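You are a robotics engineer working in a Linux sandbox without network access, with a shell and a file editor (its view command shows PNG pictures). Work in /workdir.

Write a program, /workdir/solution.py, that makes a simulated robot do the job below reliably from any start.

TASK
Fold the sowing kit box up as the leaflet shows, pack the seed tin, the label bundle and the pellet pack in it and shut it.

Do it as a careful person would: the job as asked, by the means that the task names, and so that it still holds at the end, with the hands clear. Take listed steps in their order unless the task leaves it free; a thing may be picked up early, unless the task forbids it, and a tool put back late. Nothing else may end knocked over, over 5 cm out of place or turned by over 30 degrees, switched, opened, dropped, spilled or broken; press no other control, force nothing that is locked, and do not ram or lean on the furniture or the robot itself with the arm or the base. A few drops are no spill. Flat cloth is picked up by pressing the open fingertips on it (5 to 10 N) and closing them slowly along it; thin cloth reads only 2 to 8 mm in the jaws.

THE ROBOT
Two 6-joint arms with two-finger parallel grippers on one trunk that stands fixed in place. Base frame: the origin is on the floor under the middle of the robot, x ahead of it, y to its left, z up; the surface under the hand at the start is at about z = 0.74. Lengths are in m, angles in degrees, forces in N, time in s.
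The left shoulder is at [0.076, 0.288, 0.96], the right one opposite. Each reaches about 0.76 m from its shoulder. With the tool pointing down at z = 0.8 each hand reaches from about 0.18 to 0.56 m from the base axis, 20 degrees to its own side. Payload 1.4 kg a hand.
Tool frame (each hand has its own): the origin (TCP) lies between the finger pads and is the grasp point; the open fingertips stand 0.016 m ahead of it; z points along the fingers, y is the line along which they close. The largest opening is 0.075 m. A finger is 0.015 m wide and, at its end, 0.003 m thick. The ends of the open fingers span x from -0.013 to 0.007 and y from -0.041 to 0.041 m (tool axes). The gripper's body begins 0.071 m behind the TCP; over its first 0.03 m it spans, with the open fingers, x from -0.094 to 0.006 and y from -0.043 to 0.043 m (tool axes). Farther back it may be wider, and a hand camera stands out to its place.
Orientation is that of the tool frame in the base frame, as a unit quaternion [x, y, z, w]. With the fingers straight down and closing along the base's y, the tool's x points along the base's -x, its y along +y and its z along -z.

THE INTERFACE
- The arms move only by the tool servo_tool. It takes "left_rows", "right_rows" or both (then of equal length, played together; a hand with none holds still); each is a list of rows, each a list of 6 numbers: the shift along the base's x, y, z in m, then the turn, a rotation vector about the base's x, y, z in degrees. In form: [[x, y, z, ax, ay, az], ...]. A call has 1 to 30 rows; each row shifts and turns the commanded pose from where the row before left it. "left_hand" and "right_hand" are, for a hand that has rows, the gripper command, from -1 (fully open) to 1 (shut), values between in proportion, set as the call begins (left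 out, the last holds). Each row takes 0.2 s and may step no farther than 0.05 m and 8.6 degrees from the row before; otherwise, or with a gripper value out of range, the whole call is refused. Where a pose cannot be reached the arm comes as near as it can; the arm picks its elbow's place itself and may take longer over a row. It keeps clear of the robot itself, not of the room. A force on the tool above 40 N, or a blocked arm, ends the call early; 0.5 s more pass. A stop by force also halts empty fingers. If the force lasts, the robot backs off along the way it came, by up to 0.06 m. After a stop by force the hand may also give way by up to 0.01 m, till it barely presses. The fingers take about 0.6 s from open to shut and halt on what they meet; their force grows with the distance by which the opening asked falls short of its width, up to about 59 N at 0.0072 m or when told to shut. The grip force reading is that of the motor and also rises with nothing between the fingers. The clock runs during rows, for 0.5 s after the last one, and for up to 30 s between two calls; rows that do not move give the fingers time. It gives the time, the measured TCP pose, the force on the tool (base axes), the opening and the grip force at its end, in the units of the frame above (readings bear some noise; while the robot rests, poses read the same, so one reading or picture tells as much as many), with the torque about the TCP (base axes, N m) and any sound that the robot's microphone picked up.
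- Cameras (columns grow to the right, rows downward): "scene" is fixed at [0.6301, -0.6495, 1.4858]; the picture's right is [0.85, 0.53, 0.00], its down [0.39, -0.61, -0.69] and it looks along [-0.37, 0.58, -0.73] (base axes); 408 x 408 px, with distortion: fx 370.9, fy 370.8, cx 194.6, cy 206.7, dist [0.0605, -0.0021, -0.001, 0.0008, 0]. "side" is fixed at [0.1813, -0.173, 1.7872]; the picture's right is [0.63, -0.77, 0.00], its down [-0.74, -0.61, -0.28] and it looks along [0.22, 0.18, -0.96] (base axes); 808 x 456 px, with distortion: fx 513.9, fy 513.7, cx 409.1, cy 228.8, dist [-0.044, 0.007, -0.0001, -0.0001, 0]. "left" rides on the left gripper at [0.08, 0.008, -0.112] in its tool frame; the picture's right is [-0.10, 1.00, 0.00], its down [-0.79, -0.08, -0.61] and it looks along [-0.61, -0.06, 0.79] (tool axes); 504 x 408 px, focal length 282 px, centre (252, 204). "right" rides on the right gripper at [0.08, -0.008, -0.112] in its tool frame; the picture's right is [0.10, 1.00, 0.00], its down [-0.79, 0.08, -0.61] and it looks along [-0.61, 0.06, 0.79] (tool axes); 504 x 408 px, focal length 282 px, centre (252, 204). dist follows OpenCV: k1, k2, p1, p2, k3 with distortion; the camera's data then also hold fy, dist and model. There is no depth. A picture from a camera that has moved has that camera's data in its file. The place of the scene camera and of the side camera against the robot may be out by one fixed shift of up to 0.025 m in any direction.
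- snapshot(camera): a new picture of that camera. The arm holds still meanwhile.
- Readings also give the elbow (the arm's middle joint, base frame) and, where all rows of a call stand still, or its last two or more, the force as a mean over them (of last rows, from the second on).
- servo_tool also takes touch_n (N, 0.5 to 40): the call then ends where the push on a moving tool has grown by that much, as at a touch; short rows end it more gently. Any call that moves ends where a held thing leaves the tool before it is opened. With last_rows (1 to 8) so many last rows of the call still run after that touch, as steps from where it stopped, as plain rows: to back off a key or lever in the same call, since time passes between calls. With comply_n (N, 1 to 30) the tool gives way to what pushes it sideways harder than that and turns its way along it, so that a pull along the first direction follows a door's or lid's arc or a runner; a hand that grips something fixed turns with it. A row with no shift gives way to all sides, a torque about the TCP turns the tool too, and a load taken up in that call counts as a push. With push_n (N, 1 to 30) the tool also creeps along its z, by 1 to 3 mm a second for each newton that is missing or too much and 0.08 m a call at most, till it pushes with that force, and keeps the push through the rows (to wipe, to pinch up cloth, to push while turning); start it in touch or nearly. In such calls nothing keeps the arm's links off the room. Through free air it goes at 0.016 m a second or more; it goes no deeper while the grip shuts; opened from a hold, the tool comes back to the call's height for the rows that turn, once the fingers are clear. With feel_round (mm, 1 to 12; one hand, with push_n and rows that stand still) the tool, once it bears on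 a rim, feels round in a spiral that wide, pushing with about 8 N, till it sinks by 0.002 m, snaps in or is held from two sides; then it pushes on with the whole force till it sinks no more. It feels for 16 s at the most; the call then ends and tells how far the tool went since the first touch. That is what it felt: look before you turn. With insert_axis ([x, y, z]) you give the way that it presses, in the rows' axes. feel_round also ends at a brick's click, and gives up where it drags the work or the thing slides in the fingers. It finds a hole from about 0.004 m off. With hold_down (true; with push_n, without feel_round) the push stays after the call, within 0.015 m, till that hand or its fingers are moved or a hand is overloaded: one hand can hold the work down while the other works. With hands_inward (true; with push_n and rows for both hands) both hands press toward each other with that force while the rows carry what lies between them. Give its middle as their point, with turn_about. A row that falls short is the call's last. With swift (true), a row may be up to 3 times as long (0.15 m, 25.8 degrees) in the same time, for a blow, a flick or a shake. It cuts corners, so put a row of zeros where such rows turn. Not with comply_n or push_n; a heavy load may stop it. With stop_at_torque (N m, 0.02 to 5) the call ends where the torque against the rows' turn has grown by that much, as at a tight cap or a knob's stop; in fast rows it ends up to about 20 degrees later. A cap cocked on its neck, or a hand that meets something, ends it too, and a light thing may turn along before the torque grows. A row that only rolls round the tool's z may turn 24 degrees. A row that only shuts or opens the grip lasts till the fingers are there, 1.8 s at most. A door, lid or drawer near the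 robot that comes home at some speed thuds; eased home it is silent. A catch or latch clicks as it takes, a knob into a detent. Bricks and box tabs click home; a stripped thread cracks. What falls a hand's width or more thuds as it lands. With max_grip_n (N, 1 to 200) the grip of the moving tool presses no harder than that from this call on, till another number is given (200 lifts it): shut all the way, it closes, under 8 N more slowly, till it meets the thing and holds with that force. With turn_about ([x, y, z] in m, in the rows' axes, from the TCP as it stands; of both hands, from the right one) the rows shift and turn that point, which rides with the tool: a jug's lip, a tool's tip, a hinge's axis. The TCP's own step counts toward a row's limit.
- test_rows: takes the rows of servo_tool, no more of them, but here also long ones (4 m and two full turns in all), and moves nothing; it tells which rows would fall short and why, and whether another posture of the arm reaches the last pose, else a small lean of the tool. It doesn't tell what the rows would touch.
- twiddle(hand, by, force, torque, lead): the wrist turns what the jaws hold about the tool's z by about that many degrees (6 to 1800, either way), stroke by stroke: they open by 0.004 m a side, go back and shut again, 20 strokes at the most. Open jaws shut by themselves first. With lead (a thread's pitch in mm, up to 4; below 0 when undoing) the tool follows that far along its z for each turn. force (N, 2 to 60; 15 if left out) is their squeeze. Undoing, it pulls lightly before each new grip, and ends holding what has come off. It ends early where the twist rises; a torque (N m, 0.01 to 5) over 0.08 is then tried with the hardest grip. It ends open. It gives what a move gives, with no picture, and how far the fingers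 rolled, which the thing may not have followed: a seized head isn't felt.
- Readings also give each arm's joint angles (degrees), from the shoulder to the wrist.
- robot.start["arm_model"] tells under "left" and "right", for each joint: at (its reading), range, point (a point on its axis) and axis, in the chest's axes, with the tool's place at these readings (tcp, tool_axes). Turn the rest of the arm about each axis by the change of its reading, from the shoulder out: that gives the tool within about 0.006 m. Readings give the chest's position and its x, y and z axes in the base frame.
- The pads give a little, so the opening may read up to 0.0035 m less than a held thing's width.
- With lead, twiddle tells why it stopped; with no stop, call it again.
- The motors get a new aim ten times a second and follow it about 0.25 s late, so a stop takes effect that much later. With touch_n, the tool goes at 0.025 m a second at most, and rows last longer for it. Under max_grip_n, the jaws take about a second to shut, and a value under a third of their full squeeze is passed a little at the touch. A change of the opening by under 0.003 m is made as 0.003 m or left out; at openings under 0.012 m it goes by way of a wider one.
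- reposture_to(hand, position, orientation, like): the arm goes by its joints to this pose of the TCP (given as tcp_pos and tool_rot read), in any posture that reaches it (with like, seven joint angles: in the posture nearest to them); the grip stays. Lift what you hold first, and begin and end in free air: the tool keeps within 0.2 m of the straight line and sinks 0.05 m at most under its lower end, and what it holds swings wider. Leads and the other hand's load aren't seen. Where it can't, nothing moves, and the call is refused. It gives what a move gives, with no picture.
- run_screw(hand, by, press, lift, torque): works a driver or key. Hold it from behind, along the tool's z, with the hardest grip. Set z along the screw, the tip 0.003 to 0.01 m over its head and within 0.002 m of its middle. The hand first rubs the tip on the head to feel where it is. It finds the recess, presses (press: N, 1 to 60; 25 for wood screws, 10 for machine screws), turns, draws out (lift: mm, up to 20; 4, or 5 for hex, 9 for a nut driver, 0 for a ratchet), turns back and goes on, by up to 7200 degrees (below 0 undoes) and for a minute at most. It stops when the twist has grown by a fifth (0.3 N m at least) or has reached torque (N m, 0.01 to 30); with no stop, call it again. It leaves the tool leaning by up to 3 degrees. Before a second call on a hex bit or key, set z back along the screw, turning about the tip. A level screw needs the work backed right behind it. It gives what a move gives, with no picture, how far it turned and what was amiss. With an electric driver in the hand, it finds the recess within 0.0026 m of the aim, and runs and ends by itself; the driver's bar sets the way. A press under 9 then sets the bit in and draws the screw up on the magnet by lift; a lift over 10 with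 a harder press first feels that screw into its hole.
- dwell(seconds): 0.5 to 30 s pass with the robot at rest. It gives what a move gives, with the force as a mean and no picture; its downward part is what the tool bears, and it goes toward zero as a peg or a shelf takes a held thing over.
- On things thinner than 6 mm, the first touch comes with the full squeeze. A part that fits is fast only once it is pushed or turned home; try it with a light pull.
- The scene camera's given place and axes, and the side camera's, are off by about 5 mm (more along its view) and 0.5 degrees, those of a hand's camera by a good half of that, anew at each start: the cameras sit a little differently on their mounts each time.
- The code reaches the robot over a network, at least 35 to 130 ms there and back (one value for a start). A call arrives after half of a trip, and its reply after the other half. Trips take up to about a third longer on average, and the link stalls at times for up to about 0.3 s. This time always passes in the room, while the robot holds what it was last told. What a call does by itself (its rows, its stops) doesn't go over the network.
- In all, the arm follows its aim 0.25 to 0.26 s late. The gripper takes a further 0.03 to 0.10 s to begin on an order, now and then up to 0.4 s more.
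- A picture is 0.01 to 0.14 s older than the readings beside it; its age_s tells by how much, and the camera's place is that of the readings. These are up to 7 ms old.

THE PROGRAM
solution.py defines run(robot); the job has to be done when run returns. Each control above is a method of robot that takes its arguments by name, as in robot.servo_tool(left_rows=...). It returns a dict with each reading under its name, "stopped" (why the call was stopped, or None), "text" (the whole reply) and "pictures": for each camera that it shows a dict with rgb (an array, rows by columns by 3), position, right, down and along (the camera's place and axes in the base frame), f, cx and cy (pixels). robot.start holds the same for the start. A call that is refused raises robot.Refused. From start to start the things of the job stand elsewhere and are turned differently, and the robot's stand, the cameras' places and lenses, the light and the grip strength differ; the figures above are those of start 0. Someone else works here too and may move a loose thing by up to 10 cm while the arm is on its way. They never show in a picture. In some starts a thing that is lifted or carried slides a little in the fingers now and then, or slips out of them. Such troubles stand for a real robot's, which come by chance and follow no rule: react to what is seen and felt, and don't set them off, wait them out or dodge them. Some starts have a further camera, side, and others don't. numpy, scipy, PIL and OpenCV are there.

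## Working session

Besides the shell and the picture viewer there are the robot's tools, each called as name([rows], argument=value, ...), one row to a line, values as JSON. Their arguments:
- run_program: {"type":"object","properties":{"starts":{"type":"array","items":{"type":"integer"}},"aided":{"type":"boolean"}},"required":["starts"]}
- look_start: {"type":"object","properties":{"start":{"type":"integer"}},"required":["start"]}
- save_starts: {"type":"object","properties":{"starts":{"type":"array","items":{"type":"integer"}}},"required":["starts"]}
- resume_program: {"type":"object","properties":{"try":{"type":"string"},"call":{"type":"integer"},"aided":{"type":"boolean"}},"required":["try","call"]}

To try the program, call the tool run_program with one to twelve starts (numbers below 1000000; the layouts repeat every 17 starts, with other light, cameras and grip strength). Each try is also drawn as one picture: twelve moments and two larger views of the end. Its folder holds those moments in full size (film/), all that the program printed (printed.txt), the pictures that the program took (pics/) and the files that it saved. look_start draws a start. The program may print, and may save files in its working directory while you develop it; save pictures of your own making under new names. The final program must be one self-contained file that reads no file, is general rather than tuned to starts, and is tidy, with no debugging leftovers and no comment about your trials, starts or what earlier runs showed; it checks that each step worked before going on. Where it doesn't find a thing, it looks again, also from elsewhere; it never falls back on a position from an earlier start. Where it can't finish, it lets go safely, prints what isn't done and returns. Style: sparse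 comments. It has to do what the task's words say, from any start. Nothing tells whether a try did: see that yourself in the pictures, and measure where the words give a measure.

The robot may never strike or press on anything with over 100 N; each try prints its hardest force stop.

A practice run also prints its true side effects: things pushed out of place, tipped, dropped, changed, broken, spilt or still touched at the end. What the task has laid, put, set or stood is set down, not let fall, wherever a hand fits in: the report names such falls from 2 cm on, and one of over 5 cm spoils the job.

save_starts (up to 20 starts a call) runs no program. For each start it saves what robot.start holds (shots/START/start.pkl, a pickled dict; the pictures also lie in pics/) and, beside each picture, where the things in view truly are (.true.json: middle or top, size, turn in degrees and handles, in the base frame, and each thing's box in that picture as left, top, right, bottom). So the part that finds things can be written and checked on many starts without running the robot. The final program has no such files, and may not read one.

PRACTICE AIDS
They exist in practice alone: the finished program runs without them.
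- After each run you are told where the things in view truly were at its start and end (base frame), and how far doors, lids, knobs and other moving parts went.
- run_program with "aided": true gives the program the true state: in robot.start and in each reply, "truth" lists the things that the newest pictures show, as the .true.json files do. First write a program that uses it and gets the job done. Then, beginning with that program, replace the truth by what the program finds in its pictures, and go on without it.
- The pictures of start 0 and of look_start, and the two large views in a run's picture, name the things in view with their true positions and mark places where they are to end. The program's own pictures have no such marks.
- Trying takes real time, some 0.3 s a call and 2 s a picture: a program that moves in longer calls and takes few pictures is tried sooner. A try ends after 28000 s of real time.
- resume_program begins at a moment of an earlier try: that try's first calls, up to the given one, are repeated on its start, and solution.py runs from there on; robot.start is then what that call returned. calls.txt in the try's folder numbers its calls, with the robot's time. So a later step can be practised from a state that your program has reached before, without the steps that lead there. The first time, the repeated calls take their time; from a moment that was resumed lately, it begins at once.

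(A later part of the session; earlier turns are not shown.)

```bash
cd /workdir; cat dev/shim.py dev/rec.py; cat ss seg; ls runs | tail -30
```

```text
import pickle, time, zlib
from PIL import Image
np.set_printoptions(precision=4, suppress=True, linewidth=170)
OFF0 = {'left': np.array([-0.6, -0.09, 0.01, -0.27, 2.12, -2.8]), 'right': np.array([0.29, 0.12, 0.14, 0.64, -1.96, -2.59])}
_f = None
MOCK = globals().get('MOCK', False)
STATES = pickle.loads(zlib.decompress(STATE_BYTES)) if STATE_BYTES else []
STATE = STATES[0] if STATES else None
def say(*a):
    global _f
    if _f is None: _f = open('out.txt', 'w')
    print(*a, file=_f, flush=True)
def fmt(v, n=1): return '[' + ' '.join(f'{x:.{n}f}' for x in v) + ']'
SHORT = {n: ''.join(w[0] for w in n.split()).upper() for n in PANELS}
class Spy:
    def __init__(s, robot):
        s.robot = robot; s.start = robot.start; s.Refused = robot.Refused; s.n = 0; s.truth = {}; s.fresh = {}; s.job = None; s.log = []; s.last = robot.start; s.verbose = True; s.note(robot.start); s.prev = ''
        s.aim = {h: (np.array(s.start[h + '_tcp_pos']), Rot.from_quat(s.start[h + '_tool_rot']).as_matrix()) for h in HANDS}; s.states = {}
        if STATE: s.n = STATE['n']; s.aim = dict(STATE['aim']); s.truth = {**STATE['truth'], **s.truth}
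    def keep(s):
        j = s.job
        s.pics = pickle.dumps({h: {k: v for k, v in s.start['pictures'][h].items() if k != 'rgb'} for h in HANDS})
        pickle.dump(dict(n=s.n, aim=dict(s.aim), truth=dict(s.truth), holder=j.holder, held_at=j.held_at, pictures=s.pics, job=plain(j),
                         reading={k: v for k, v in s.last.items() if k not in ('pictures', 'text', 'truth')}), open('states.pkl', 'ab'))
    def note(s, r):
        t = r.get('truth')
        if t: s.fresh = {x['name'].replace('sowing kit box ', ''): x for x in t}; s.truth.update(s.fresh)
    def box(s):
        b = s.truth['sowing kit box']; c = b['centre']
        A = [(PANELS[k][1][:2], np.array(s.fresh[k]['pivot'][:2]) - c[:2]) for k in ('left side', 'right side', 'back wall', 'front wall') if k in s.fresh]
        y2 = np.degrees(np.arctan2(sum(a[0] * b[1] - a[1] * b[0] for a, b in A), sum(a @ b for a, b in A))) if A else b['yaw']
        return Box(c[0], c[1], b['yaw'] + 0.5 * np.clip(wrap(y2 - b['yaw']), -1, 1), {n: s.truth[n]['now'] if n in s.truth and n != 'base' else 0.0 for n in PANELS})
    def state(s):
        if 'sowing kit box' not in s.truth: return ''
        b = s.box(); t = s.truth['sowing kit box']['tilt']
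        return f'box {b.x*1e3:.0f} {b.y*1e3:.0f} {b.yaw:.1f}' + (f' tilt{t}' if t else ''), {SHORT[n]: round(a) for n, a in b.angles.items()}
    def servo_tool(s, **k):
        r = s.robot.servo_tool(**k); s.n += 1; s.note(r); s.last = r
        for h in HANDS:
            if True:
                p, R = s.aim[h]
                for row in k.get(h + '_rows', []): p = p + row[:3]; R = Rot.from_rotvec(row[3:], degrees=True).as_matrix() @ R
                s.aim[h] = (np.array(r[h + '_tcp_pos']), Rot.from_quat(r[h + '_tool_rot']).as_matrix()) if r['stopped'] else (p, R)
        s.keep()
        odd = [f'{k}: {str(v)[:90]}' for k, v in r.items() if k not in s.start and 'joints allow' not in k and 'mean force' not in k and 'so far' not in k]
        if s.verbose or odd:
            o = f'#{s.n}'; st = s.state()
            for h in HANDS:
                if h + '_rows' in k and s.job:
                    a = s.job.arms; a.reading = r; b = s.box() if st else s.job.box
                    o += f" {h[0].upper()}{fmt(b.local(a.point(h, NOSE)) * 1e3, 0) if b else ''} w{r[h + '_width'] * 1e3:.0f} f{fmt(-np.array(r[h + '_force']) @ (b.axes if b else np.eye(3)), 0)}"
            if st:
                if s.prev:
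                    o += ' ' + ' '.join(f'{n}={a}' for n, a in st[1].items() if a != s.prev[1][n]) + (' ' + st[0] if st[0] != s.prev[0] else '')
                s.prev = st
            if any('would meet' in x for x in odd):
                a = s.job.arms; P = {}
                for h in HANDS:
                    p, R = a.aim[h]
                    for row in k.get(h + '_rows', []): p = p + row[:3]; R = Rot.from_rotvec(row[3:], degrees=True).as_matrix() @ R
                    P[h] = arm_spheres(h, ik(h, p, R, NOMINAL)[0], a.width(h))
                odd.append(f'GAP {sphere_gap(*P.values()):.3f} trunk {min(trunk_gap(x) for x in P.values()):.3f}')
            say(o, *odd)
        return r
    def reposture_to(s, hand, position, orientation):
        r = s.robot.reposture_to(hand=hand, position=position, orientation=orientation); s.n += 1; s.note(r); s.last = r
        s.aim[hand] = np.array(position), Rot.from_quat(orientation).as_matrix(); s.keep()
        say(f'#{s.n} reposture', hand, fmt((np.array(r[hand + '_tcp_pos']) - position) * 1e3), r['stopped']); return r
    def dwell(s, seconds):
        r = s.robot.dwell(seconds=seconds); s.n += 1; s.note(r); s.last = r; s.keep(); say(f'#{s.n} dwell', r.get('heard', '')); return r
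    def snapshot(s, camera):
        r = s.robot.snapshot(camera=camera); s.n += 1; s.note(r); s.shot = r; s.keep(); return r
    def photo(s, camera, name):
        r = s.snapshot(camera); Image.fromarray(r['pictures'][camera]['rgb']).save(name + '.png')
        s.log.append((camera, name, {k: v for k, v in {**s.last, **r}.items() if k != 'text'})); pickle.dump(s.log, open('log.pkl', 'wb'))
    def summary(s):
        st = s.state(); say('==', st[0], ' '.join(f'{n}={a}' for n, a in st[1].items() if a))
OPT = dict(trust=True, until=None, verbose=True, limit=4)
def plain(j):
    e = j.eyes
    return dict(box=(j.box.x, j.box.y, j.box.yaw, dict(j.box.angles)), home=j.home and (j.home.x, j.home.y, j.home.yaw), table=j.table,
                leaflet=(j.leaflet.middle - j.leaflet.half * j.leaflet.axes[:, 1], j.leaflet.middle + j.leaflet.half * j.leaflet.axes[:, 1]),
                items={n: (i.place, i.yaw) for n, i in j.items.items()}, flags=(j.arms.clicks, j.calibrated), righted=set(j.righted),
                eyes=(e.rig, e.known, e.certainty, dict(e.tints), e.mounts), adrift=dict(j.arms.adrift))
def restore(j, d):
    j.box = Box(*d['box']); j.home = d['home'] and Box(*d['home']); j.table = d['table']; j.leaflet = Leaflet(*d['leaflet'])
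    j.items = {n: Item(n, *v) for n, v in d['items'].items()}; j.arms.clicks, j.calibrated = d['flags']; j.righted = set(d.get('righted', ()))
    e = j.eyes; j.arms.adrift = dict(d['adrift'])
    if len(d['eyes'][0]) == 24:
        e.tints, e.mounts = d['eyes'][3:]; e.rig = e.known = np.concatenate([np.r_[r[:6], np.zeros(5), r[6:]] for r in d['eyes'][0].reshape(2, 12)])
    else: e.rig, e.known, e.certainty, e.tints, e.mounts = d['eyes']
    if j.home: MEASURED.update(e.builds())
def record(kind, **k):
    pickle.dump(dict(kind=kind, **k), open('rec.pkl', 'ab'))
class Stop(Exception): pass
class DevJob(Job):
    def __init__(j, robot):
        global STATE
        if STATES and not MOCK: STATE = min(STATES, key=lambda d: abs(d['reading']['t'] - robot.start['t']) + 1e3 * sum(np.linalg.norm(vec(*d['reading'][h + '_tcp_pos']) - robot.start[h + '_tcp_pos']) for h in HANDS))
        j.spy = spy = Spy(robot); spy.verbose = OPT['verbose']; j.shots = []; j.seen = {}
        if STATE and 'left' not in spy.start.get('pictures', {}) or STATE: spy.start = {**spy.start, 'pictures': pickle.loads(STATE['pictures'])}
        Job.__init__(j, spy); spy.job = j
        if MOCK: robot.job = j
        take = j.eyes.take
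        def taking(hand):
            v = take(hand); r = spy.shot; p = dict(r['pictures'][hand]); p['rgb'] = cv2.imencode('.png', np.asarray(p['rgb']))[1].tobytes()
            j.shots.append((hand, p, j.arms.width(hand))); j.seen.update(spy.fresh if r.get('truth') else {}); return v
        j.eyes.take = taking
        if STATE: restore(j, STATE['job']); j.arms.aim = dict(STATE['aim']); j.holder = STATE['holder']; j.held_at = STATE['held_at']
    def noted(j, kind, fn, *a, **extra):
        j.shots, j.seen = [], {}; before = plain(j); t = time.process_time()
        try: return fn(j, *a)
        finally:
            record(kind, n=j.spy.n, doing=j.doing, before=before, after=plain(j), shots=j.shots, truth=dict(j.spy.truth), seen=list(j.seen), **extra)
            b = j.box; o = f'{kind.upper()} #{j.spy.n} t{j.spy.last["t"]:.0f} cpu{time.process_time() - t:.1f} box {b.x*1e3:.0f} {b.y*1e3:.0f} {b.yaw:.1f}'
            if 'sowing kit box' in j.spy.truth:
                T = j.spy.box(); o += f' err {(b.x-T.x)*1e3:.1f} {(b.y-T.y)*1e3:.1f} {wrap(b.yaw-T.yaw):.1f}'
                o += ' ' + ' '.join(f"{SHORT[n]}={T.angles[n]:.0f}" + ('' if n in j.seen else '?') + (f'({b.angles[n]-T.angles[n]:+.0f})' if abs(b.angles[n]-T.angles[n]) > 1.5 else '') for n in PANELS if max(abs(T.angles[n]), abs(b.angles[n])) > 1.5)
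                for n, i in j.items.items():
                    if n in j.seen and (kind != 'look' or np.linalg.norm(i.place[:2] - j.seen[n]['centre'][:2]) > 0.006): o += f" {n[-6:]}{fmt((i.place[:2] - j.seen[n]['centre'][:2]) * 1e3, 0)}" + ('' if i.round else f"{wrap(i.yaw - j.seen[n]['yaw'], 180):.0f}")
                if OPT['trust'] and kind == 'look' and not MOCK: j.box = (T if np.hypot(b.x - T.x, b.y - T.y) > 0.007 or abs(wrap(b.yaw - T.yaw)) > 2 else b).bent({n: T.angles[n] if n in j.seen else b.angles[n] for n in PANELS})
            else: o += ' ' + ' '.join(f'{SHORT[n]}={a:.0f}' for n, a in b.angles.items() if abs(a) > 1.5)
            say(o, *[f'MISSING {n}' for n in SIZES if n not in j.items]); j.spy.keep()
    def survey(j):
        if STATE: return
        j.noted('survey', Job.survey); d = plain(j)
        xs = np.arange(0.1, 0.45, 0.002); ys = np.arange(-0.7, 0, 0.002)
        say('  leaflet', *[fmt(p[:2], 3) for p in d['leaflet']], 'near', round(xs[np.argmax(j.on_table(np.c_[xs, 0 * xs]) > 0)], 3), 'right', round(ys[np.argmax(j.on_table(np.c_[0 * ys + 0.42, ys]) > 0)], 3), 'home', fmt(d['home'], 3), 'rig', *[fmt(r[:9]) for r in j.eyes.rig.reshape(2, -1)])
    def calibrate(j):
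        j.noted('calibrate', Job.calibrate); say('  rig', *[fmt(r) for r in j.eyes.rig.reshape(2, -1)])
    def look(j, changed=(), loose=()): j.noted('look', Job.look, changed, loose, changed=list(changed), loose=list(loose))
    def look_again(j, hand, item): return j.noted('hover', Job.look_again, hand, item, name=item.name)
    def search(j, name): j.noted('search', Job.search, name, name=name)
    def steps(j):
        for step in Job.steps(j):
            if OPT['until'] and re.search(OPT['until'], step[0]) or j.tries[step[0]] >= OPT['limit'] and 'slide' not in step[0]: raise Stop
            yield step
def run(robot):
    job = DevJob(robot)
    try: job.work(); say('DONE')
    except Stop: say('STOPPED')
    except Trouble as trouble:
        say('FAILED', job.doing, trouble); job.recover()
    except Exception:
        import traceback; say('CRASH', traceback.format_exc())
        if MOCK: raise
import sys;sys.path.insert(0,'/workdir/dev')
from plan import *
import cv2,json
def records(run):
    f=open(glob.glob(f'/workdir/runs/{run}*/rec.pkl')[0],'rb');out=[]
    try:
        while True: out.append(pickle.load(f))
    except EOFError: return out
def job_of(d,run=None):
    class R: start=pickle.load(open('/workdir/shots/0/start.pkl','rb'))
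    j=Job(R());restore(j,d);return j
def views_of(r,j):
    V=[]
    for h,p,w in r['shots']:
        p=dict(p);p['rgb']=cv2.imdecode(np.frombuffer(p['rgb'],'u1'),1)
        v=View(h,p,j.eyes.mounts[h],w,j.eyes.tints.get(h));j.eyes.tints[h]=v.tint;j.eyes.place(v);V.append(v)
    return V
def true_box(r):
    s=Spy.__new__(Spy);s.truth=r['truth'];s.fresh={k:r['truth'][k] for k in r['seen']};return s.box()
def draw(v,box=None,items=(),k=1):
    im=cv2.resize(np.clip(v.rgb,0,255).astype('u1'),None,fx=k,fy=k,interpolation=cv2.INTER_CUBIC)
    if box:
        p,uv,n,o,outer=v.edges(box,PANELS)
        for a,b in zip(uv,outer): cv2.circle(im,tuple((a*k*16-8).astype(int)),12,(255,0,0) if b else (0,255,0),-1,cv2.LINE_AA,4)
    for i in items:
        for sh in (1,0.22)[:1+('bundle' in i.name)]: cv2.polylines(im,[cv2.convexHull((v.project(i.points(sh))*k*16-8).astype('i4'))],True,(255,0,255),1,cv2.LINE_AA,4)
    return im
def save(ims,cols=3,name='m'):
    ims=list(ims);ims+=[0*ims[0]]*(-len(ims)%cols)
    cv2.imwrite(f'/workdir/pics/{name}.png',np.vstack([np.hstack(ims[i:i+cols]) for i in range(0,len(ims),cols)])[...,::-1])
#!/bin/bash
# short logs of the given runs
for r in "$@"; do for d in /workdir/runs/$r*; do echo "=== $(basename $d)"; grep -E '^[^# ]|^  [a-z]|stopped|CRASH|Error|File' $d/out.txt | cut -c1-${W:-190}; done; done
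#!/bin/bash
# seg RUN FROM TO : full log between two call numbers
./oe $1 | awk -v a=$2 -v b=$3 '{ if (match($0,/^#[0-9]+/)) n=substr($0,2,RLENGTH-1)+0; if (n>=a && n<=b) print }' | cut -c1-${W:-230}
063_start16
063_start4
063_start6
063_start8
064_start0
064_start13
064_start16
064_start6
064_start8
065_start0
066_start4
067_start0
068_start0
069_start0
070_start0
071_start4
072_start4
073_start0
074_start4
075_start0
076_start4
077_start0
077_start10
077_start13
077_start16
077_start7
077_start8
078_start0
079_start10
080_start7
```

```bash
cd /workdir; cat src/f_two.py
```

```text
    def stances(self, hand, spots, states, press):
        """Ways to press on the card with shut fingers, the best first: quality, joints, footing, place, axes and corner."""
        places = self.box.world(np.c_[spots, np.full(len(spots), CARD)])
        q, margin = ik(hand, places[:, None] - apply(UPRIGHT, LOWEST), UPRIGHT)
        spot, i = np.nonzero((margin > 7) & (self.on_table(places) > 0.015)[:, None])
        q = q[spot, i]
        room = np.minimum(np.minimum(margin[spot, i] - 4, 20), self.rooms(hand, q, 0, raised(states)))
        quality = room - 0.3 * spot - 8 * (1 + UPRIGHT[i, 2, 2]) - np.maximum(press - most_press(hand, q, LOWEST[i]), 0)
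        best = np.argsort(np.where(room > 3, -quality, np.inf))[:min((room > 3).sum(), 300)]
        return quality[best], q[best], vec(*map(footing, spots))[spot[best]], places[spot[best]], UPRIGHT[i[best]], LOWEST[i[best]]

    def pair(self, works, spots, states, press, push, what):
        """The best way for one hand to work while the other holds against its push.
        Works are (room, cost, hand, joints, aimed joints, width, result)."""
        best, result, holds = -np.inf, None, {}
        works = [(room, cost + self.whim(), *rest) for room, cost, *rest in works]
        for room, cost, hand, q, aims, width, value in sorted(works, key=lambda w: w[1] - worth(w[0]))[:120]:
            other = OTHER[hand]
            if worth(room) - cost <= best:
                break
            if other not in holds:
                quality, joints, levers, *stance = self.stances(other, spots, states, press)
                aimed = pressing(other, *stance, press, -0.65 * push * (1, 1, 0))
                holds[other] = np.minimum(quality, joint_room(aimed) + 4), arm_spheres(other, joints, 0), arm_spheres(other, aimed, 0), levers, stance
            quality, spheres, aimed, levers, (places, R, corners) = holds[other]
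            middle = fk(hand, q)[0].mean(0)
            twist = np.abs(np.cross(middle - places, push)[:, 2]) * 0.085 / levers
            crossed = np.maximum(SIDE[hand] * (places[:, 1] - middle[1]) + 0.04, 0)
            merit = 0.4 * quality - 240 * np.maximum(twist - 0.25, 0) ** 2 - 100 * crossed - 8 - cost
            k = np.flatnonzero(worth(room) + merit > best)
            if len(k):
                way = np.vstack([q, *[moved(hand, q[n], 0.06 * EZ) for n in (0, len(q) // 2)]])
                gap = np.minimum(sphere_gap(arm_spheres(hand, way, width), spheres[k]).min(0) - 0.012,
                                 sphere_gap(arm_spheres(hand, aims, width), aimed[k]).min(0) + 0.002)
                total = worth(np.minimum(500 * gap, room)) + merit[k]
                if total.max() > best:
                    best, i = total.max(), k[np.argmax(total)]
                    result = value, (other, places[i], R[i], corners[i], press), best
        if result is None:
            raise OutOfReach(f'no way to reach {what} with both hands')
        return result

    def hold(self, hand, place, R, point, press):
        arms = self.arms
        self.travel(hand, solve(hand, place + 0.07 * EZ, R, point), 0)
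        lead = arms.settle(hand, place + 0.008 * EZ, R, point, 0.003)
        arms.move(hand, solve(hand, place + lead, R, point, -3 * EZ), step=0.004)
        place = np.r_[arms.point(hand, point)[:2], place[2]]
        arms.move(hand, pressing(hand, place, R, point, press), step=0.012)
        self.holder = hand, place, R, point, press
        self.held_at = arms.point(hand, point)

    def let_go(self):
        if not self.holder:
            return
        hand, place, R, point, _ = self.holder
        self.holder = None
        place = np.r_[self.arms.point(hand, point)[:2], place[2]]
        self.arms.move(hand, [solve(hand, place + h * EZ, R, point) for h in (0, 0.02, 0.07)], step=0.02)

    def slid(self):
        hand, _, _, point, _ = self.holder
        return (self.arms.point(hand, point) - self.held_at) * (1, 1, 0)

    def bear(self, hand, path, push, width=None, share=0.65, **options):
        """Moves the working hand while the holding one takes up its push."""
        other, place, R, corner, press = self.holder
        paths = {hand: path, other: [pressing(other, place, R, corner, press, -share * push * (1, 1, 0))]}
        self.arms.run(paths, None if width is None else {hand: width}, **{'step': 0.012, **options})

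    def follow(self, hand, places, R, point, forces, widths=None, limit=14, stride=0.008, free=None, **options):
        """Leads a point of the tool along places on the box, a stride ahead of where it has got to.
        Along the free directions it keeps up the force and lets the card decide the place."""
        arms = self.arms
        way = np.r_[0, np.cumsum(np.linalg.norm(np.diff(places, axis=0), axis=1))]
        lead, felt, goal, stuck, off = np.zeros(6), forces[0], 0, 0, np.zeros(3)
        for _ in range(int(2 * way[-1] / stride) + 6):
            aim = solve(hand, places[goal] + off + self.slid(), R[goal], point[goal], forces[goal]) + lead
            self.bear(hand, [aim], felt, None if widths is None else widths[goal], **options)
            here, felt = arms.point(hand, point[goal]) - self.slid(), arms.force(hand, point[goal])
            at = np.argmin(np.linalg.norm(places - here, axis=1))
            say('      err', goal, at, fmt((places[goal] - here) @ self.box.axes * 1e3, 0), 'slid', fmt(self.slid() @ self.box.axes * 1e3, 0), 'ff', fmt(forces[goal] @ self.box.axes), 'felt', fmt(felt @ self.box.axes))
            stuck += np.linalg.norm(felt) > limit or -felt[2] > most_press(hand, arms.joints(hand), point[goal]) - 1
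            if way[at] > way[-1] - 0.0015 or stuck > 1:
                break
            if not stuck:
                if free is not None:
                    off = free[at] * np.clip(free[at] @ (here - places[at]), -0.008, 0.008)
                lead += 0.75 * (solve(hand, places[goal] + off + self.slid(), R[goal], point[goal]) - arms.joints(hand))
                goal = min(np.searchsorted(way, way[at] + stride), len(way) - 1)
        return at

    def touching(self, box, name, spot, R, shape):
        """Where the tool must be to touch the outer face of a panel with its nose over a spot; and the point that touches."""
        _, crease, out, outline = PANELS[name]
        axes, t = box.frames()[name]
        local = axes.T @ R
        p = np.r_[spot, 0] - local @ shape[0]
        points = p[:, None] + shape @ np.swapaxes(local, 1, 2)
        over = ((points[..., :2] > outline.min(0) - 0.007) & (points[..., :2] < outline.max(0) + 0.007)).all(-1)
        depth = np.where(over, points[..., 2], -1)
        p[:, 2] -= depth.max(1)
        weight = np.exp((depth - depth.max(1, keepdims=True)) / 0.0005)
        return p @ axes.T + t, (weight @ shape) / weight.sum(1, keepdims=True)

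    def pushing(self, box, creases, place):
        """The force at a place that holds these creases as the box has them."""
        levers = [np.cross(axis, place - point) for point, axis in map(box.hinge, creases)]
        moments = [self.box.spring(n, box.angles[n]) for n in creases]
        return np.linalg.lstsq(np.r_[levers, 0.006 * np.eye(3)], np.r_[moments, 0, 0, 0], rcond=None)[0]

    def take_hold(self, stance):
        self.park(OTHER[stance[0]])
        self.hold(*stance)

    def push(self, name, states, spot, spots, press=20, limit=14, tilts=(0, 15, 30, 42), seconds=0):
        """Pushes a panel through these states with shut fingers."""
        box, arms = self.box, self.arms
        angles = vec(*[s.angles[name] for s in states])
        way = box.hinge(name)[1][2]
        turns = (0, 0.45, 0.8) if abs(way) > 0.5 else (0,)
        azimuth, tilt, spin, turn = grid(range(0, 360, 45), tilts, range(0, 360, 30), turns)
        shape, works = finger_points(0), []
        for hand in HANDS:
            keep = np.arange(len(spin))
            score = np.full(len(spin), 20.0)
            cost = 0.08 * tilt
            joints = np.zeros((len(spin), 6, 6))
            for k, n in enumerate(np.linspace(0, len(states) - 1, 6).round().astype(int)):
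                R = leaning(azimuth[keep], tilt[keep], spin[keep] + way * turn[keep] * angles[n])
                p, point = self.touching(states[n], name, spot, R, shape)
                joints[keep, k], margin = ik(hand, p, R)
                ok = margin > 4
                keep, margin, point = keep[ok], margin[ok], point[ok]
                room = self.rooms(hand, joints[keep, k], 0, states[n].slabs([name]), tip=-1)
                score[keep] = np.minimum(score[keep], np.minimum(margin, room))
                stand_off = apply(R[ok], point - NOSE) @ states[n].frames()[name][0][:, 2]
                cost[keep] += (140 if k < 4 else 50) * np.maximum(stand_off - 0.008, 0)
                keep = keep[score[keep] > 2]
            works += [(score[i], cost[i], hand, joints[i], joints[i], 0, (hand, i)) for i in keep]
        middle = states[len(states) // 2]
        place = middle.frames()[name][0] @ np.r_[spot, 0] + middle.frames()[name][1]
        (hand, i), stance, _ = self.pair(works, spots, states[::len(states) // 4], press, self.pushing(middle, [name], place), 'the ' + name)
        say(name, hand, azimuth[i], tilt[i], spin[i], turn[i], 'hold', stance[0], fmt(box.local(stance[1]) * 1e3), fmt(-stance[2][:, 2], 2))
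        R = leaning(azimuth[i], tilt[i], spin[i] + way * turn[i] * angles)
        p, point = map(np.concatenate, zip(*[self.touching(s, name, spot, r[None], shape) for s, r in zip(states, R)]))
        places = p + apply(R, point)
        say('   contact', fmt(np.linalg.norm(point - NOSE, axis=1)[::6] * 1e3, 0), fmt([1e3 * (r @ (c - NOSE)) @ s.frames()[name][0][:, 2] for r, c, s in zip(R, point, states)][::6], 0))
        forces = [0.8 * self.pushing(s, [name], c) for s, c in zip(states, places)]
        self.take_hold(stance)
        start = places[0] - 0.016 * states[0].frames()[name][0][:, 2]
        self.travel(hand, solve(hand, start + 0.05 * EZ, R[0], point[0]), 0)
        arms.move(hand, solve(hand, start, R[0], point[0]), step=0.015)
        self.follow(hand, places, R, point, forces, limit=limit)
        if seconds:
            arms.call('dwell', seconds=seconds)
        back = np.flatnonzero(angles > rest_after(angles[-1]) - 35)[::-4]
        path = [solve(hand, places[k], R[k], point[k]) for k in back]
        last = back[-1]
        away = places[last] - 0.008 * states[last].frames()[name][0][:, 2]
        arms.move(hand, path + [solve(hand, away + h * EZ, R[last], point[last]) for h in (0, 0.05)], step=0.02)

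    def fold_ear(self, name, bend, spots, seconds=0):
        box = self.box
        side, crease, out, _ = PANELS[name]
        spot = vec(np.sign(crease[0]) * 0.099, crease[1] + 0.044 * out[1])
        states = [box.bent({name: a, side: np.interp(a, (0, 40, 150), (box.angles[side], min(box.angles[side], 81), min(box.angles[side], 81) - 4))}) for a in np.linspace(box.angles[name], bend, 49)]
        self.push(name, states, spot, spots, seconds=seconds)
        self.box = box.bent({name: rest_after(bend)})

    def right_side(self, name, spots):
        """Pushes a side in till its ears stand on the base."""
        box = self.box
        states = [box.bent({name: a}) for a in np.linspace(min(box.angles[name], 85), 107, 13)]
        self.push(name, states, vec(np.sign(PANELS[name][1][0]) * 0.118, 0), spots, 14, 8, (0, 15, 30))
        self.righted.add(name)
        self.box = box.bent({name: 90})

    def astride_works(self, out, states, places, rolls, points, widths, forces, skip, cost=0.0):
        """The ways to lead a finger along places with the jaws across a crease."""
        works = []
        for hand, flip, lean in itertools.product(HANDS, (1, -1), range(-40, 41, 10)):
            R, point = self.astride_tool(out, rolls, points, flip, lean)
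            q, margin = ik(hand, places - apply(R, point), R)
            if margin.min() > 3:
                aims = solve(hand, places, R, point, forces)
                room = min(self.rooms(hand, a, w, s.slabs(skip)) for a, w, s in zip(q, widths, states))
                room = min(room, margin.min(), joint_room(aims).min() + 4, 500 * trunk_gap(arm_spheres(hand, aims, WIDE)).min() + 4, 20)
                works.append((room, 0.15 * abs(lean) + cost, hand, q, aims, np.mean(widths), (hand, flip, lean, q)))
        return works

    def astride_tool(self, out, rolls, points, flip, lean):
        corner = low_corner(self.box.axes @ astride(out, 0, lean, flip))
        return self.box.axes @ astride(out, rolls, lean, flip), points * (1, flip, 1) + corner * EX

    def edge_path(self, name, states, spot, rolls, widths, bites):
        """How the outer finger carries a flap by its edge through these states, its tip so far below that edge."""
        _, crease, out, _ = PANELS[name]
        frames = [s.frames()[name] for s in states]
        edge = edge_of(name) + spot * np.cross(out, EZ)
        edges, radial = vec(*[t + R @ edge for R, t in frames]), vec(*[R @ out for R, _ in frames])
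        slope = wrap(np.degrees(np.arctan2(radial[:, 2], radial @ self.box.axes @ out)) - 90) + 90
        floor = TABLE + np.where(self.on_table(edges) < -0.01, -0.007, 0.004)
        bites = np.minimum(bites, np.where(slope < 90, (edges[:, 2] - floor) / cosd(rolls), 1))
        down = np.where((slope > 90 + rolls)[:, None], radial, rot(self.box.hinge(name)[1], rolls) @ EZ)
        return edges - bites[:, None] * down, np.c_[0 * widths, widths / 2, 0 * widths + TIP], edges, radial

    def wall_path(self, name, angles, spot, last_roll):
        states = [self.box.bent({name: a}) for a in angles]
        rolls, widths = np.interp(angles, (3, 17, 50, 130), (-16, -10, -10, last_roll)), np.interp(angles, (3, 17, 45, 90), (0.06, 0.05, 0.05, 0.02))
        places, points, edges, radial = self.edge_path(name, states, spot, rolls, widths, np.interp(angles, (80, 130), (0.015, 0.008)))
        forces = vec(*[0.8 * self.pushing(s, [name], p) for s, p in zip(states, edges)])
        return (states, places, rolls, points, widths, forces - np.interp(angles, (20, 55), (5, 0))[:, None] * radial), radial

    def fold_over(self, name, bend, spots, holds, seconds=0):
        """Bends a flap whose edge is off the table right over, so that it springs back to upright."""
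        arms, out = self.arms, PANELS[name][2]
        works = []
        for spot, last_roll in itertools.product(spots, (-25, -10, 10)):
            path, _ = self.wall_path(name, np.linspace(self.box.angles[name], bend, 7), spot, last_roll)
            found = self.astride_works(out, *path, self.box.flat() + [name], 0.05 * abs(last_roll + 10) + 40 * abs(spot - spots[0]))
            works += [(*w[:6], (*w[6], spot, last_roll)) for w in found]
        (hand, flip, lean, q, spot, last_roll), stance, _ = self.pair(works, holds, path[0], 20, path[5][1], 'the ' + name)
        say(name, hand, flip, lean, spot, last_roll, 'hold', stance[0], fmt(self.box.local(stance[1]) * 1e3), fmt(-stance[2][:, 2] @ self.box.axes, 2))
        self.take_hold(stance)
        angles = np.linspace(self.box.angles[name], bend, 61)
        (_, places, rolls, points, widths, forces), radial = self.wall_path(name, angles, spot, last_roll)
        R, point = self.astride_tool(out, rolls, points, flip, lean)
        self.come_to(hand, places[0] + 0.01 * self.box.axes @ out, R[0], point[0], widths[0])
        at = self.follow(hand, places, R, point, forces, widths, limit=27, free=radial * np.interp(angles, (35, 60), (1, 0))[:, None])
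        if seconds:
            arms.call('dwell', seconds=seconds)
        back = np.flatnonzero((angles > min(rest_after(angles[at]) - 15, angles[at] - 8)) & (angles <= angles[at]))[::-4]
        self.leave(hand, places[back], R[back], point[back], 0.04)
        self.box = self.box.bent({name: max(rest_after(angles[at]), self.box.angles[name])})

    def come_to(self, hand, place, R, point, width):
        self.travel(hand, solve(hand, place + self.slid() + 0.06 * EZ, R, point), width)
        self.arms.settle(hand, place + self.slid(), R, point, 0.003)

    def leave(self, hand, places, R, point, width=None):
        path = [solve(hand, p + self.slid(), r, c) for p, r, c in zip(places, R, point)]
        self.bear(hand, path + [solve(hand, places[-1] + self.slid() + 0.055 * EZ, R[-1], point[-1])], np.zeros(3), width, step=0.02)

    def front(self, wall, over):
        top = np.interp(over, (0, 55, 120, 180), (0, 10, 68, 85))
        return self.box.but(front_wall=wall, wall_top=top, inner_wall=over - top)

    def raise_front(self, holds):
        arms, angles = self.arms, self.box.angles
        first, begun = angles['front wall'], angles['wall top'] + angles['inner wall']
        wall = np.linspace(first, 92, 61)
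        states = [self.front(a, np.interp(a, (first, first + 12, 92), (begun, max(begun, 42), max(begun, 58)))) for a in wall]
        rolls, widths = 0 * wall - 25, 0 * wall + 0.04
        places, points, edges, _ = self.edge_path('inner wall', states, 0, rolls, widths, np.interp(wall, (40, 70), (0.026, 0.018)))
        forces = vec(*[0.8 * self.pushing(s, FRONT, p) for s, p in zip(states, edges)])
        path = [a[::10] for a in (states, places, rolls, points, widths, forces)]
        (hand, flip, lean, q), stance, _ = self.pair(self.astride_works(-EY, *path, FRONT), holds, path[0], 14, forces[30], 'the front wall')
        say('front', hand, flip, lean, 'hold', stance[0], fmt(self.box.local(stance[1]) * 1e3), fmt(-stance[2][:, 2] @ self.box.axes, 2))
        self.take_hold(stance)
        R, point = self.astride_tool(-EY, rolls, points, flip, lean)
        self.come_to(hand, places[0] - 0.012 * self.box.axes[:, 1], R[0], point[0], 0.04)
        at = self.follow(hand, places, R, point, forces, widths, limit=9, stride=0.012)
        back = np.arange(at, min(at - 1, 14), -4)
        self.leave(hand, places[back], R[back], point[back])
        self.box, self.righted = self.front(rest_after(wall[at]), 25), set()

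    def roll_path(self):
        """The inner fingertip bears on the inner wall while the outer finger comes to back the front wall.
        A wall that is curled already is first pushed upright by the outer finger."""
        angles, axes = self.box.angles, self.box.axes
        first, begun = angles['front wall'], angles['wall top'] + angles['inner wall']
        curled = begun > 75
        bent = min(begun, 125) if curled else max(begun + 22, 50)
        over = np.r_[np.interp(range(30), (18, 29), (min(begun, bent), bent)), np.linspace(bent, 150, 32)[1:]]
        wall = np.interp(over, (55, 85, 125, 145), (91, 85, 85, 89))
        wall[:30] = np.linspace(first, wall[29], 30)
        rolls = np.interp(over, (100, 150), (-25, 0))
        states = [self.front(a, b) for a, b in zip(wall, over)]
        places = self.on_panel(states, 'inner wall', np.interp(over, (50, 150), (-0.15, -0.17)))
        jaws = axes @ astride(-EY, rolls, 0, 1)
        outside = np.stack([self.on_panel(states, 'front wall', 0 * wall + y) for y in np.linspace(-0.08, -0.1255, 24)], 1)
        spans = (outside - places[:, None]) @ jaws
        widths = np.where(spans[..., 2] < 0.003, spans[..., 1], 0).max(1)
        inward = np.interp(range(61), (0, 22, 31, 45, 60), (0.5, 5 if curled else 1.8, 5, 3.5, 2.5))
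        press = np.interp(over - over[0], (0, 25, 50), (0, 4, 7.5)) * np.interp(over, (90, 150), (1, 0.55))
        forces = np.c_[0 * over, inward, -press] @ axes.T
        if curled:
            tips = self.on_panel(states, 'front wall', 0 * wall - 0.115)
            share = np.interp(range(61), (29, 40), (1, 0))
            places += share[:, None] * (tips - WIDE * jaws[..., 1] - places)
            widths += share * (WIDE - widths)
        else:
            widths = np.maximum(widths, np.interp(over, (90, 135), (0.056, 0.03), right=0))
        points = np.c_[0 * widths, -widths / 2 - np.interp(over, (60, 120), (0.003, 0)), 0 * widths + TIP]
        return (states, places, rolls, points, widths, forces), over

    def roll_front(self, holds):
        """Rolls the wall over the ears, squeezes it shut and rocks it, lightly held, till its tabs drop into their slots."""
        arms, box = self.arms, self.box
        whole, over = self.roll_path()
        _, places, rolls, points, widths, forces = whole
        rocked = self.front(90, 180), box.world(vec(0, -0.078, 0.022)), 20, TIP * EZ, 0.02, -6 * EZ
        path = [np.array([*a[::10], last]) for a, last in zip(whole, rocked)]
        works = [(w[0], 4 * w[1], *w[2:]) for w in self.astride_works(-EY, *path, FRONT + ['left front ear', 'right front ear', 'base'])]
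        (hand, flip, lean, q), stance, total = self.pair(works, holds, path[0], 14, path[5][3], 'the front wall')
        say('roll', round(total, 1), hand, flip, lean, 'hold', stance[0], fmt(self.box.local(stance[1]) * 1e3), fmt(-stance[2][:, 2] @ self.box.axes, 2))
        self.take_hold(stance)
        arms.clicks, self.righted = 0, set()
        R, point = self.astride_tool(-EY, rolls, points, flip, lean)
        self.come_to(hand, places[0] - 0.014 * box.axes[:, 1] + 0.004 * EZ, R[0], point[0], widths[0])
        at = self.follow(hand, places, R, point, forces, widths, limit=18, max_grip_n=22)
        if over[at] < 108:
            back = np.arange(at, -1, -5)
            self.leave(hand, places[back], R[back], point[back], WIDE)
            return
        place = box.world(vec(0, -0.0732, np.clip(arms.point(hand, NOSE)[2] - TABLE, 0.017, 0.022))) + self.slid()
        self.bear(hand, [solve(hand, place, R[-1], NOSE, -2 * EZ)] * 5, np.zeros(3), 0, max_grip_n=50)
        squeezed = arms.jaws(hand, 0, 50)
        say('  squeezed', round(squeezed * 1e3, 1))
        if 0.004 < squeezed < 0.025:
            self.rock(hand)
        place, axes = arms.point(hand, NOSE), arms.pose(hand)[1]
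        arms.move(hand, [solve(hand, place, axes, NOSE)] * 3, 0.06, max_grip_n=200)
        arms.move(hand, solve(hand, place + 0.07 * EZ, rot(box.hinge('front wall')[1], -10) @ R[-1], NOSE), step=0.015)
        self.box = box.but(front_wall=90, wall_top=75, inner_wall=104)

    def rock(self, hand):
        """Leans the jaws inward with the rolled wall in them, which draws its inner half down."""
        arms, axis, pivot = self.arms, self.box.hinge('front wall')[1], NOSE - 0.017 * EZ
        place, R = arms.point(hand, pivot), arms.pose(hand)[1]
        arms.jaws(hand, 0, 32)
        for roll in (5, 10, 15, 20, 24, 28):
            self.bear(hand, [solve(hand, place, rot(axis, roll) @ R, pivot, -min(roll / 1.5, 8) * EZ)] * 2, np.zeros(3))
            if arms.clicks > 1:
                break
        arms.move(hand, solve(hand, place, rot(axis, roll) @ R, pivot, -2 * EZ))
        arms.move(hand, arms.aimed(hand), arms.width(hand) + 0.005, max_grip_n=200)

    def seat_front(self):
        """Presses on top of the rolled wall, so that its tabs click home."""
        if self.attempt > 1:
            self.roll_front(INSIDE)
        for x in (0, -0.045, 0.045):
            if self.arms.clicks < 2:
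                self.let_go()
                self.press_wall(self.box.world(vec(x, -0.072, 0.052)))
        self.box = self.box.but(front_wall=90, wall_top=81, inner_wall=98)

    def press_wall(self, place):
        box, options = self.box, []
        for hand, azimuth, tilt, spin in itertools.product(HANDS, range(0, 360, 45), (0, 10, 20), (90, 270)):
            R = box.axes @ leaning(azimuth, tilt, spin)
            q, margin = ik(hand, place - R @ NOSE, R)
            keywords = dict(width=0, other=arm_spheres(OTHER[hand], PARK[OTHER[hand]], WIDE))
            options.append((0.3 * tilt + max(25 - most_press(hand, q, NOSE), 0), hand, q[None], margin, keywords, (hand, R)))
        hand, R = self.choose(options, 'the top of the front wall')
        self.take_hold((hand, place, R, NOSE, 6))
        for press in (12, 19, 26):
            self.arms.move(hand, pressing(hand, self.holder[1], R, NOSE, press), step=0.012)

    def overhang(self, name):
        return -self.on_table(self.box.world(edge_of(name)))

    def lift_edge(self, name, spots):
        """One fingertip pins the card at a crease while the other catches the flap's edge and rolls it up."""
        arms, box = self.arms, self.box
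        _, crease, out, _ = PANELS[name]
        inset, reach = 0.003, reach_of(name)
        width, span = reach + inset + 0.012, reach * cosd(box.angles[name]) - 0.005
        parked = {h: arm_spheres(OTHER[h], PARK[OTHER[h]], WIDE) for h in HANDS}
        if -0.013 < self.overhang(name) < 0.004:
            raise OutOfReach(f'the {name} ends at the edge of the table')

        def pad(R, flip, opening, share=1.0):
            return vec(low_corner(R), -flip * (opening / 2 + 0.001) * (2 * share - 1), TIP)

        options = []
        for hand, flip, lean, spot, top in itertools.product(HANDS, (1, -1), range(-28, 29, 7), spots, (55, 48, 42)):
            place = box.world(crease + spot * np.cross(out, EZ) - inset * out + CARD / 2 * EZ)
            R = box.axes @ astride(out, np.linspace(-3, top, 4), lean, flip)
            point = pad(R[0], flip, width)
            q, margin = ik(hand, place - R @ point, R)
            if margin.min() > 2 and self.on_table(place) > 0.016:
                aims = pressing(hand, place, R, point, 20)
                margin = min(margin.min(), joint_room(aims).min() + 3, 500 * trunk_gap(arm_spheres(hand, aims, WIDE)).min())
                weak = max(19 - most_press(hand, q[0], point), 0)
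                cost = lean ** 2 / 40 + 30 * abs(spot - spots[0]) + 1.5 * weak + (55 - top) ** 2 / 30
                keywords = dict(width=width, slabs=box.slabs(box.flat() + [name]), other=parked[hand])
                options.append((cost, hand, q, margin + 7 * (margin > 3), keywords, (hand, flip, lean, top, place)))
        hand, flip, lean, top, place = self.choose(options, 'the ' + name)
        say('lift', name, hand, flip, lean, top, fmt(box.local(place) * 1e3))
        axis, R = box.hinge(name)[1], box.axes @ astride(out, -2.6, lean, flip)

        def at(place, roll, opening, press, share=1.0):
            axes, point = rot(axis, roll) @ R, pad(R, flip, opening, share)
            return pressing(hand, place + axes @ (point - pad(R, flip, opening)), axes, point, press)

        def anchor():
            return arms.point(hand, pad(R, flip, arms.width(hand)))

        self.park(OTHER[hand])
        self.travel(hand, at(place + 0.06 * EZ, 0, width, 0), width)
        lead = arms.settle(hand, place + 0.008 * EZ, R, pad(R, flip, width))
        arms.move(hand, at(place + lead, 0, width, 2), step=0.004)
        arms.move(hand, at(np.r_[anchor()[:2], place[2]], 0, width, 19, 0.6), step=0.012)
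        place = np.r_[anchor()[:2], place[2]] + 0.004 * box.axes @ out
        arms.move(hand, [at(place, 0, span, 19, 0.7)] * 3, span, step=0.003, max_grip_n=26)
        say('  closed', round(arms.width(hand) * 1e3, 1), round(arms.reading[hand + '_grip_force']), 'asked', round(span * 1e3, 1))
        arms.move(hand, [at(anchor(), 0, span, 19, 0.85)] * 3, 0, max_grip_n=15)
        held = arms.width(hand)
        say('  shut', round(held * 1e3, 1), round(arms.reading[hand + '_grip_force']))
        place, roll = anchor(), (top + 3) * (held > span - 0.009)
        arms.move(hand, [at(place, a, held, 19) for a in np.linspace(0, roll, 14)[1:]])
        say('  rolled', round(arms.width(hand) * 1e3, 1), round(arms.reading[hand + '_grip_force']))
        arms.move(hand, at(anchor(), roll, held, 5), min(arms.width(hand) + 0.004, WIDE), step=0.012, max_grip_n=200)
        arms.move(hand, [at(anchor(), roll, width, 3)] * 2, width)
        place = anchor() - 0.004 * box.axes @ out
        arms.move(hand, [at(place + h * EZ, roll * share, width, 0) for h, share in ((0.006, 1), (0.012, 0.6), (0.03, 0.2), (0.07, 0))])
        self.box = box.bent({name: 17})
```

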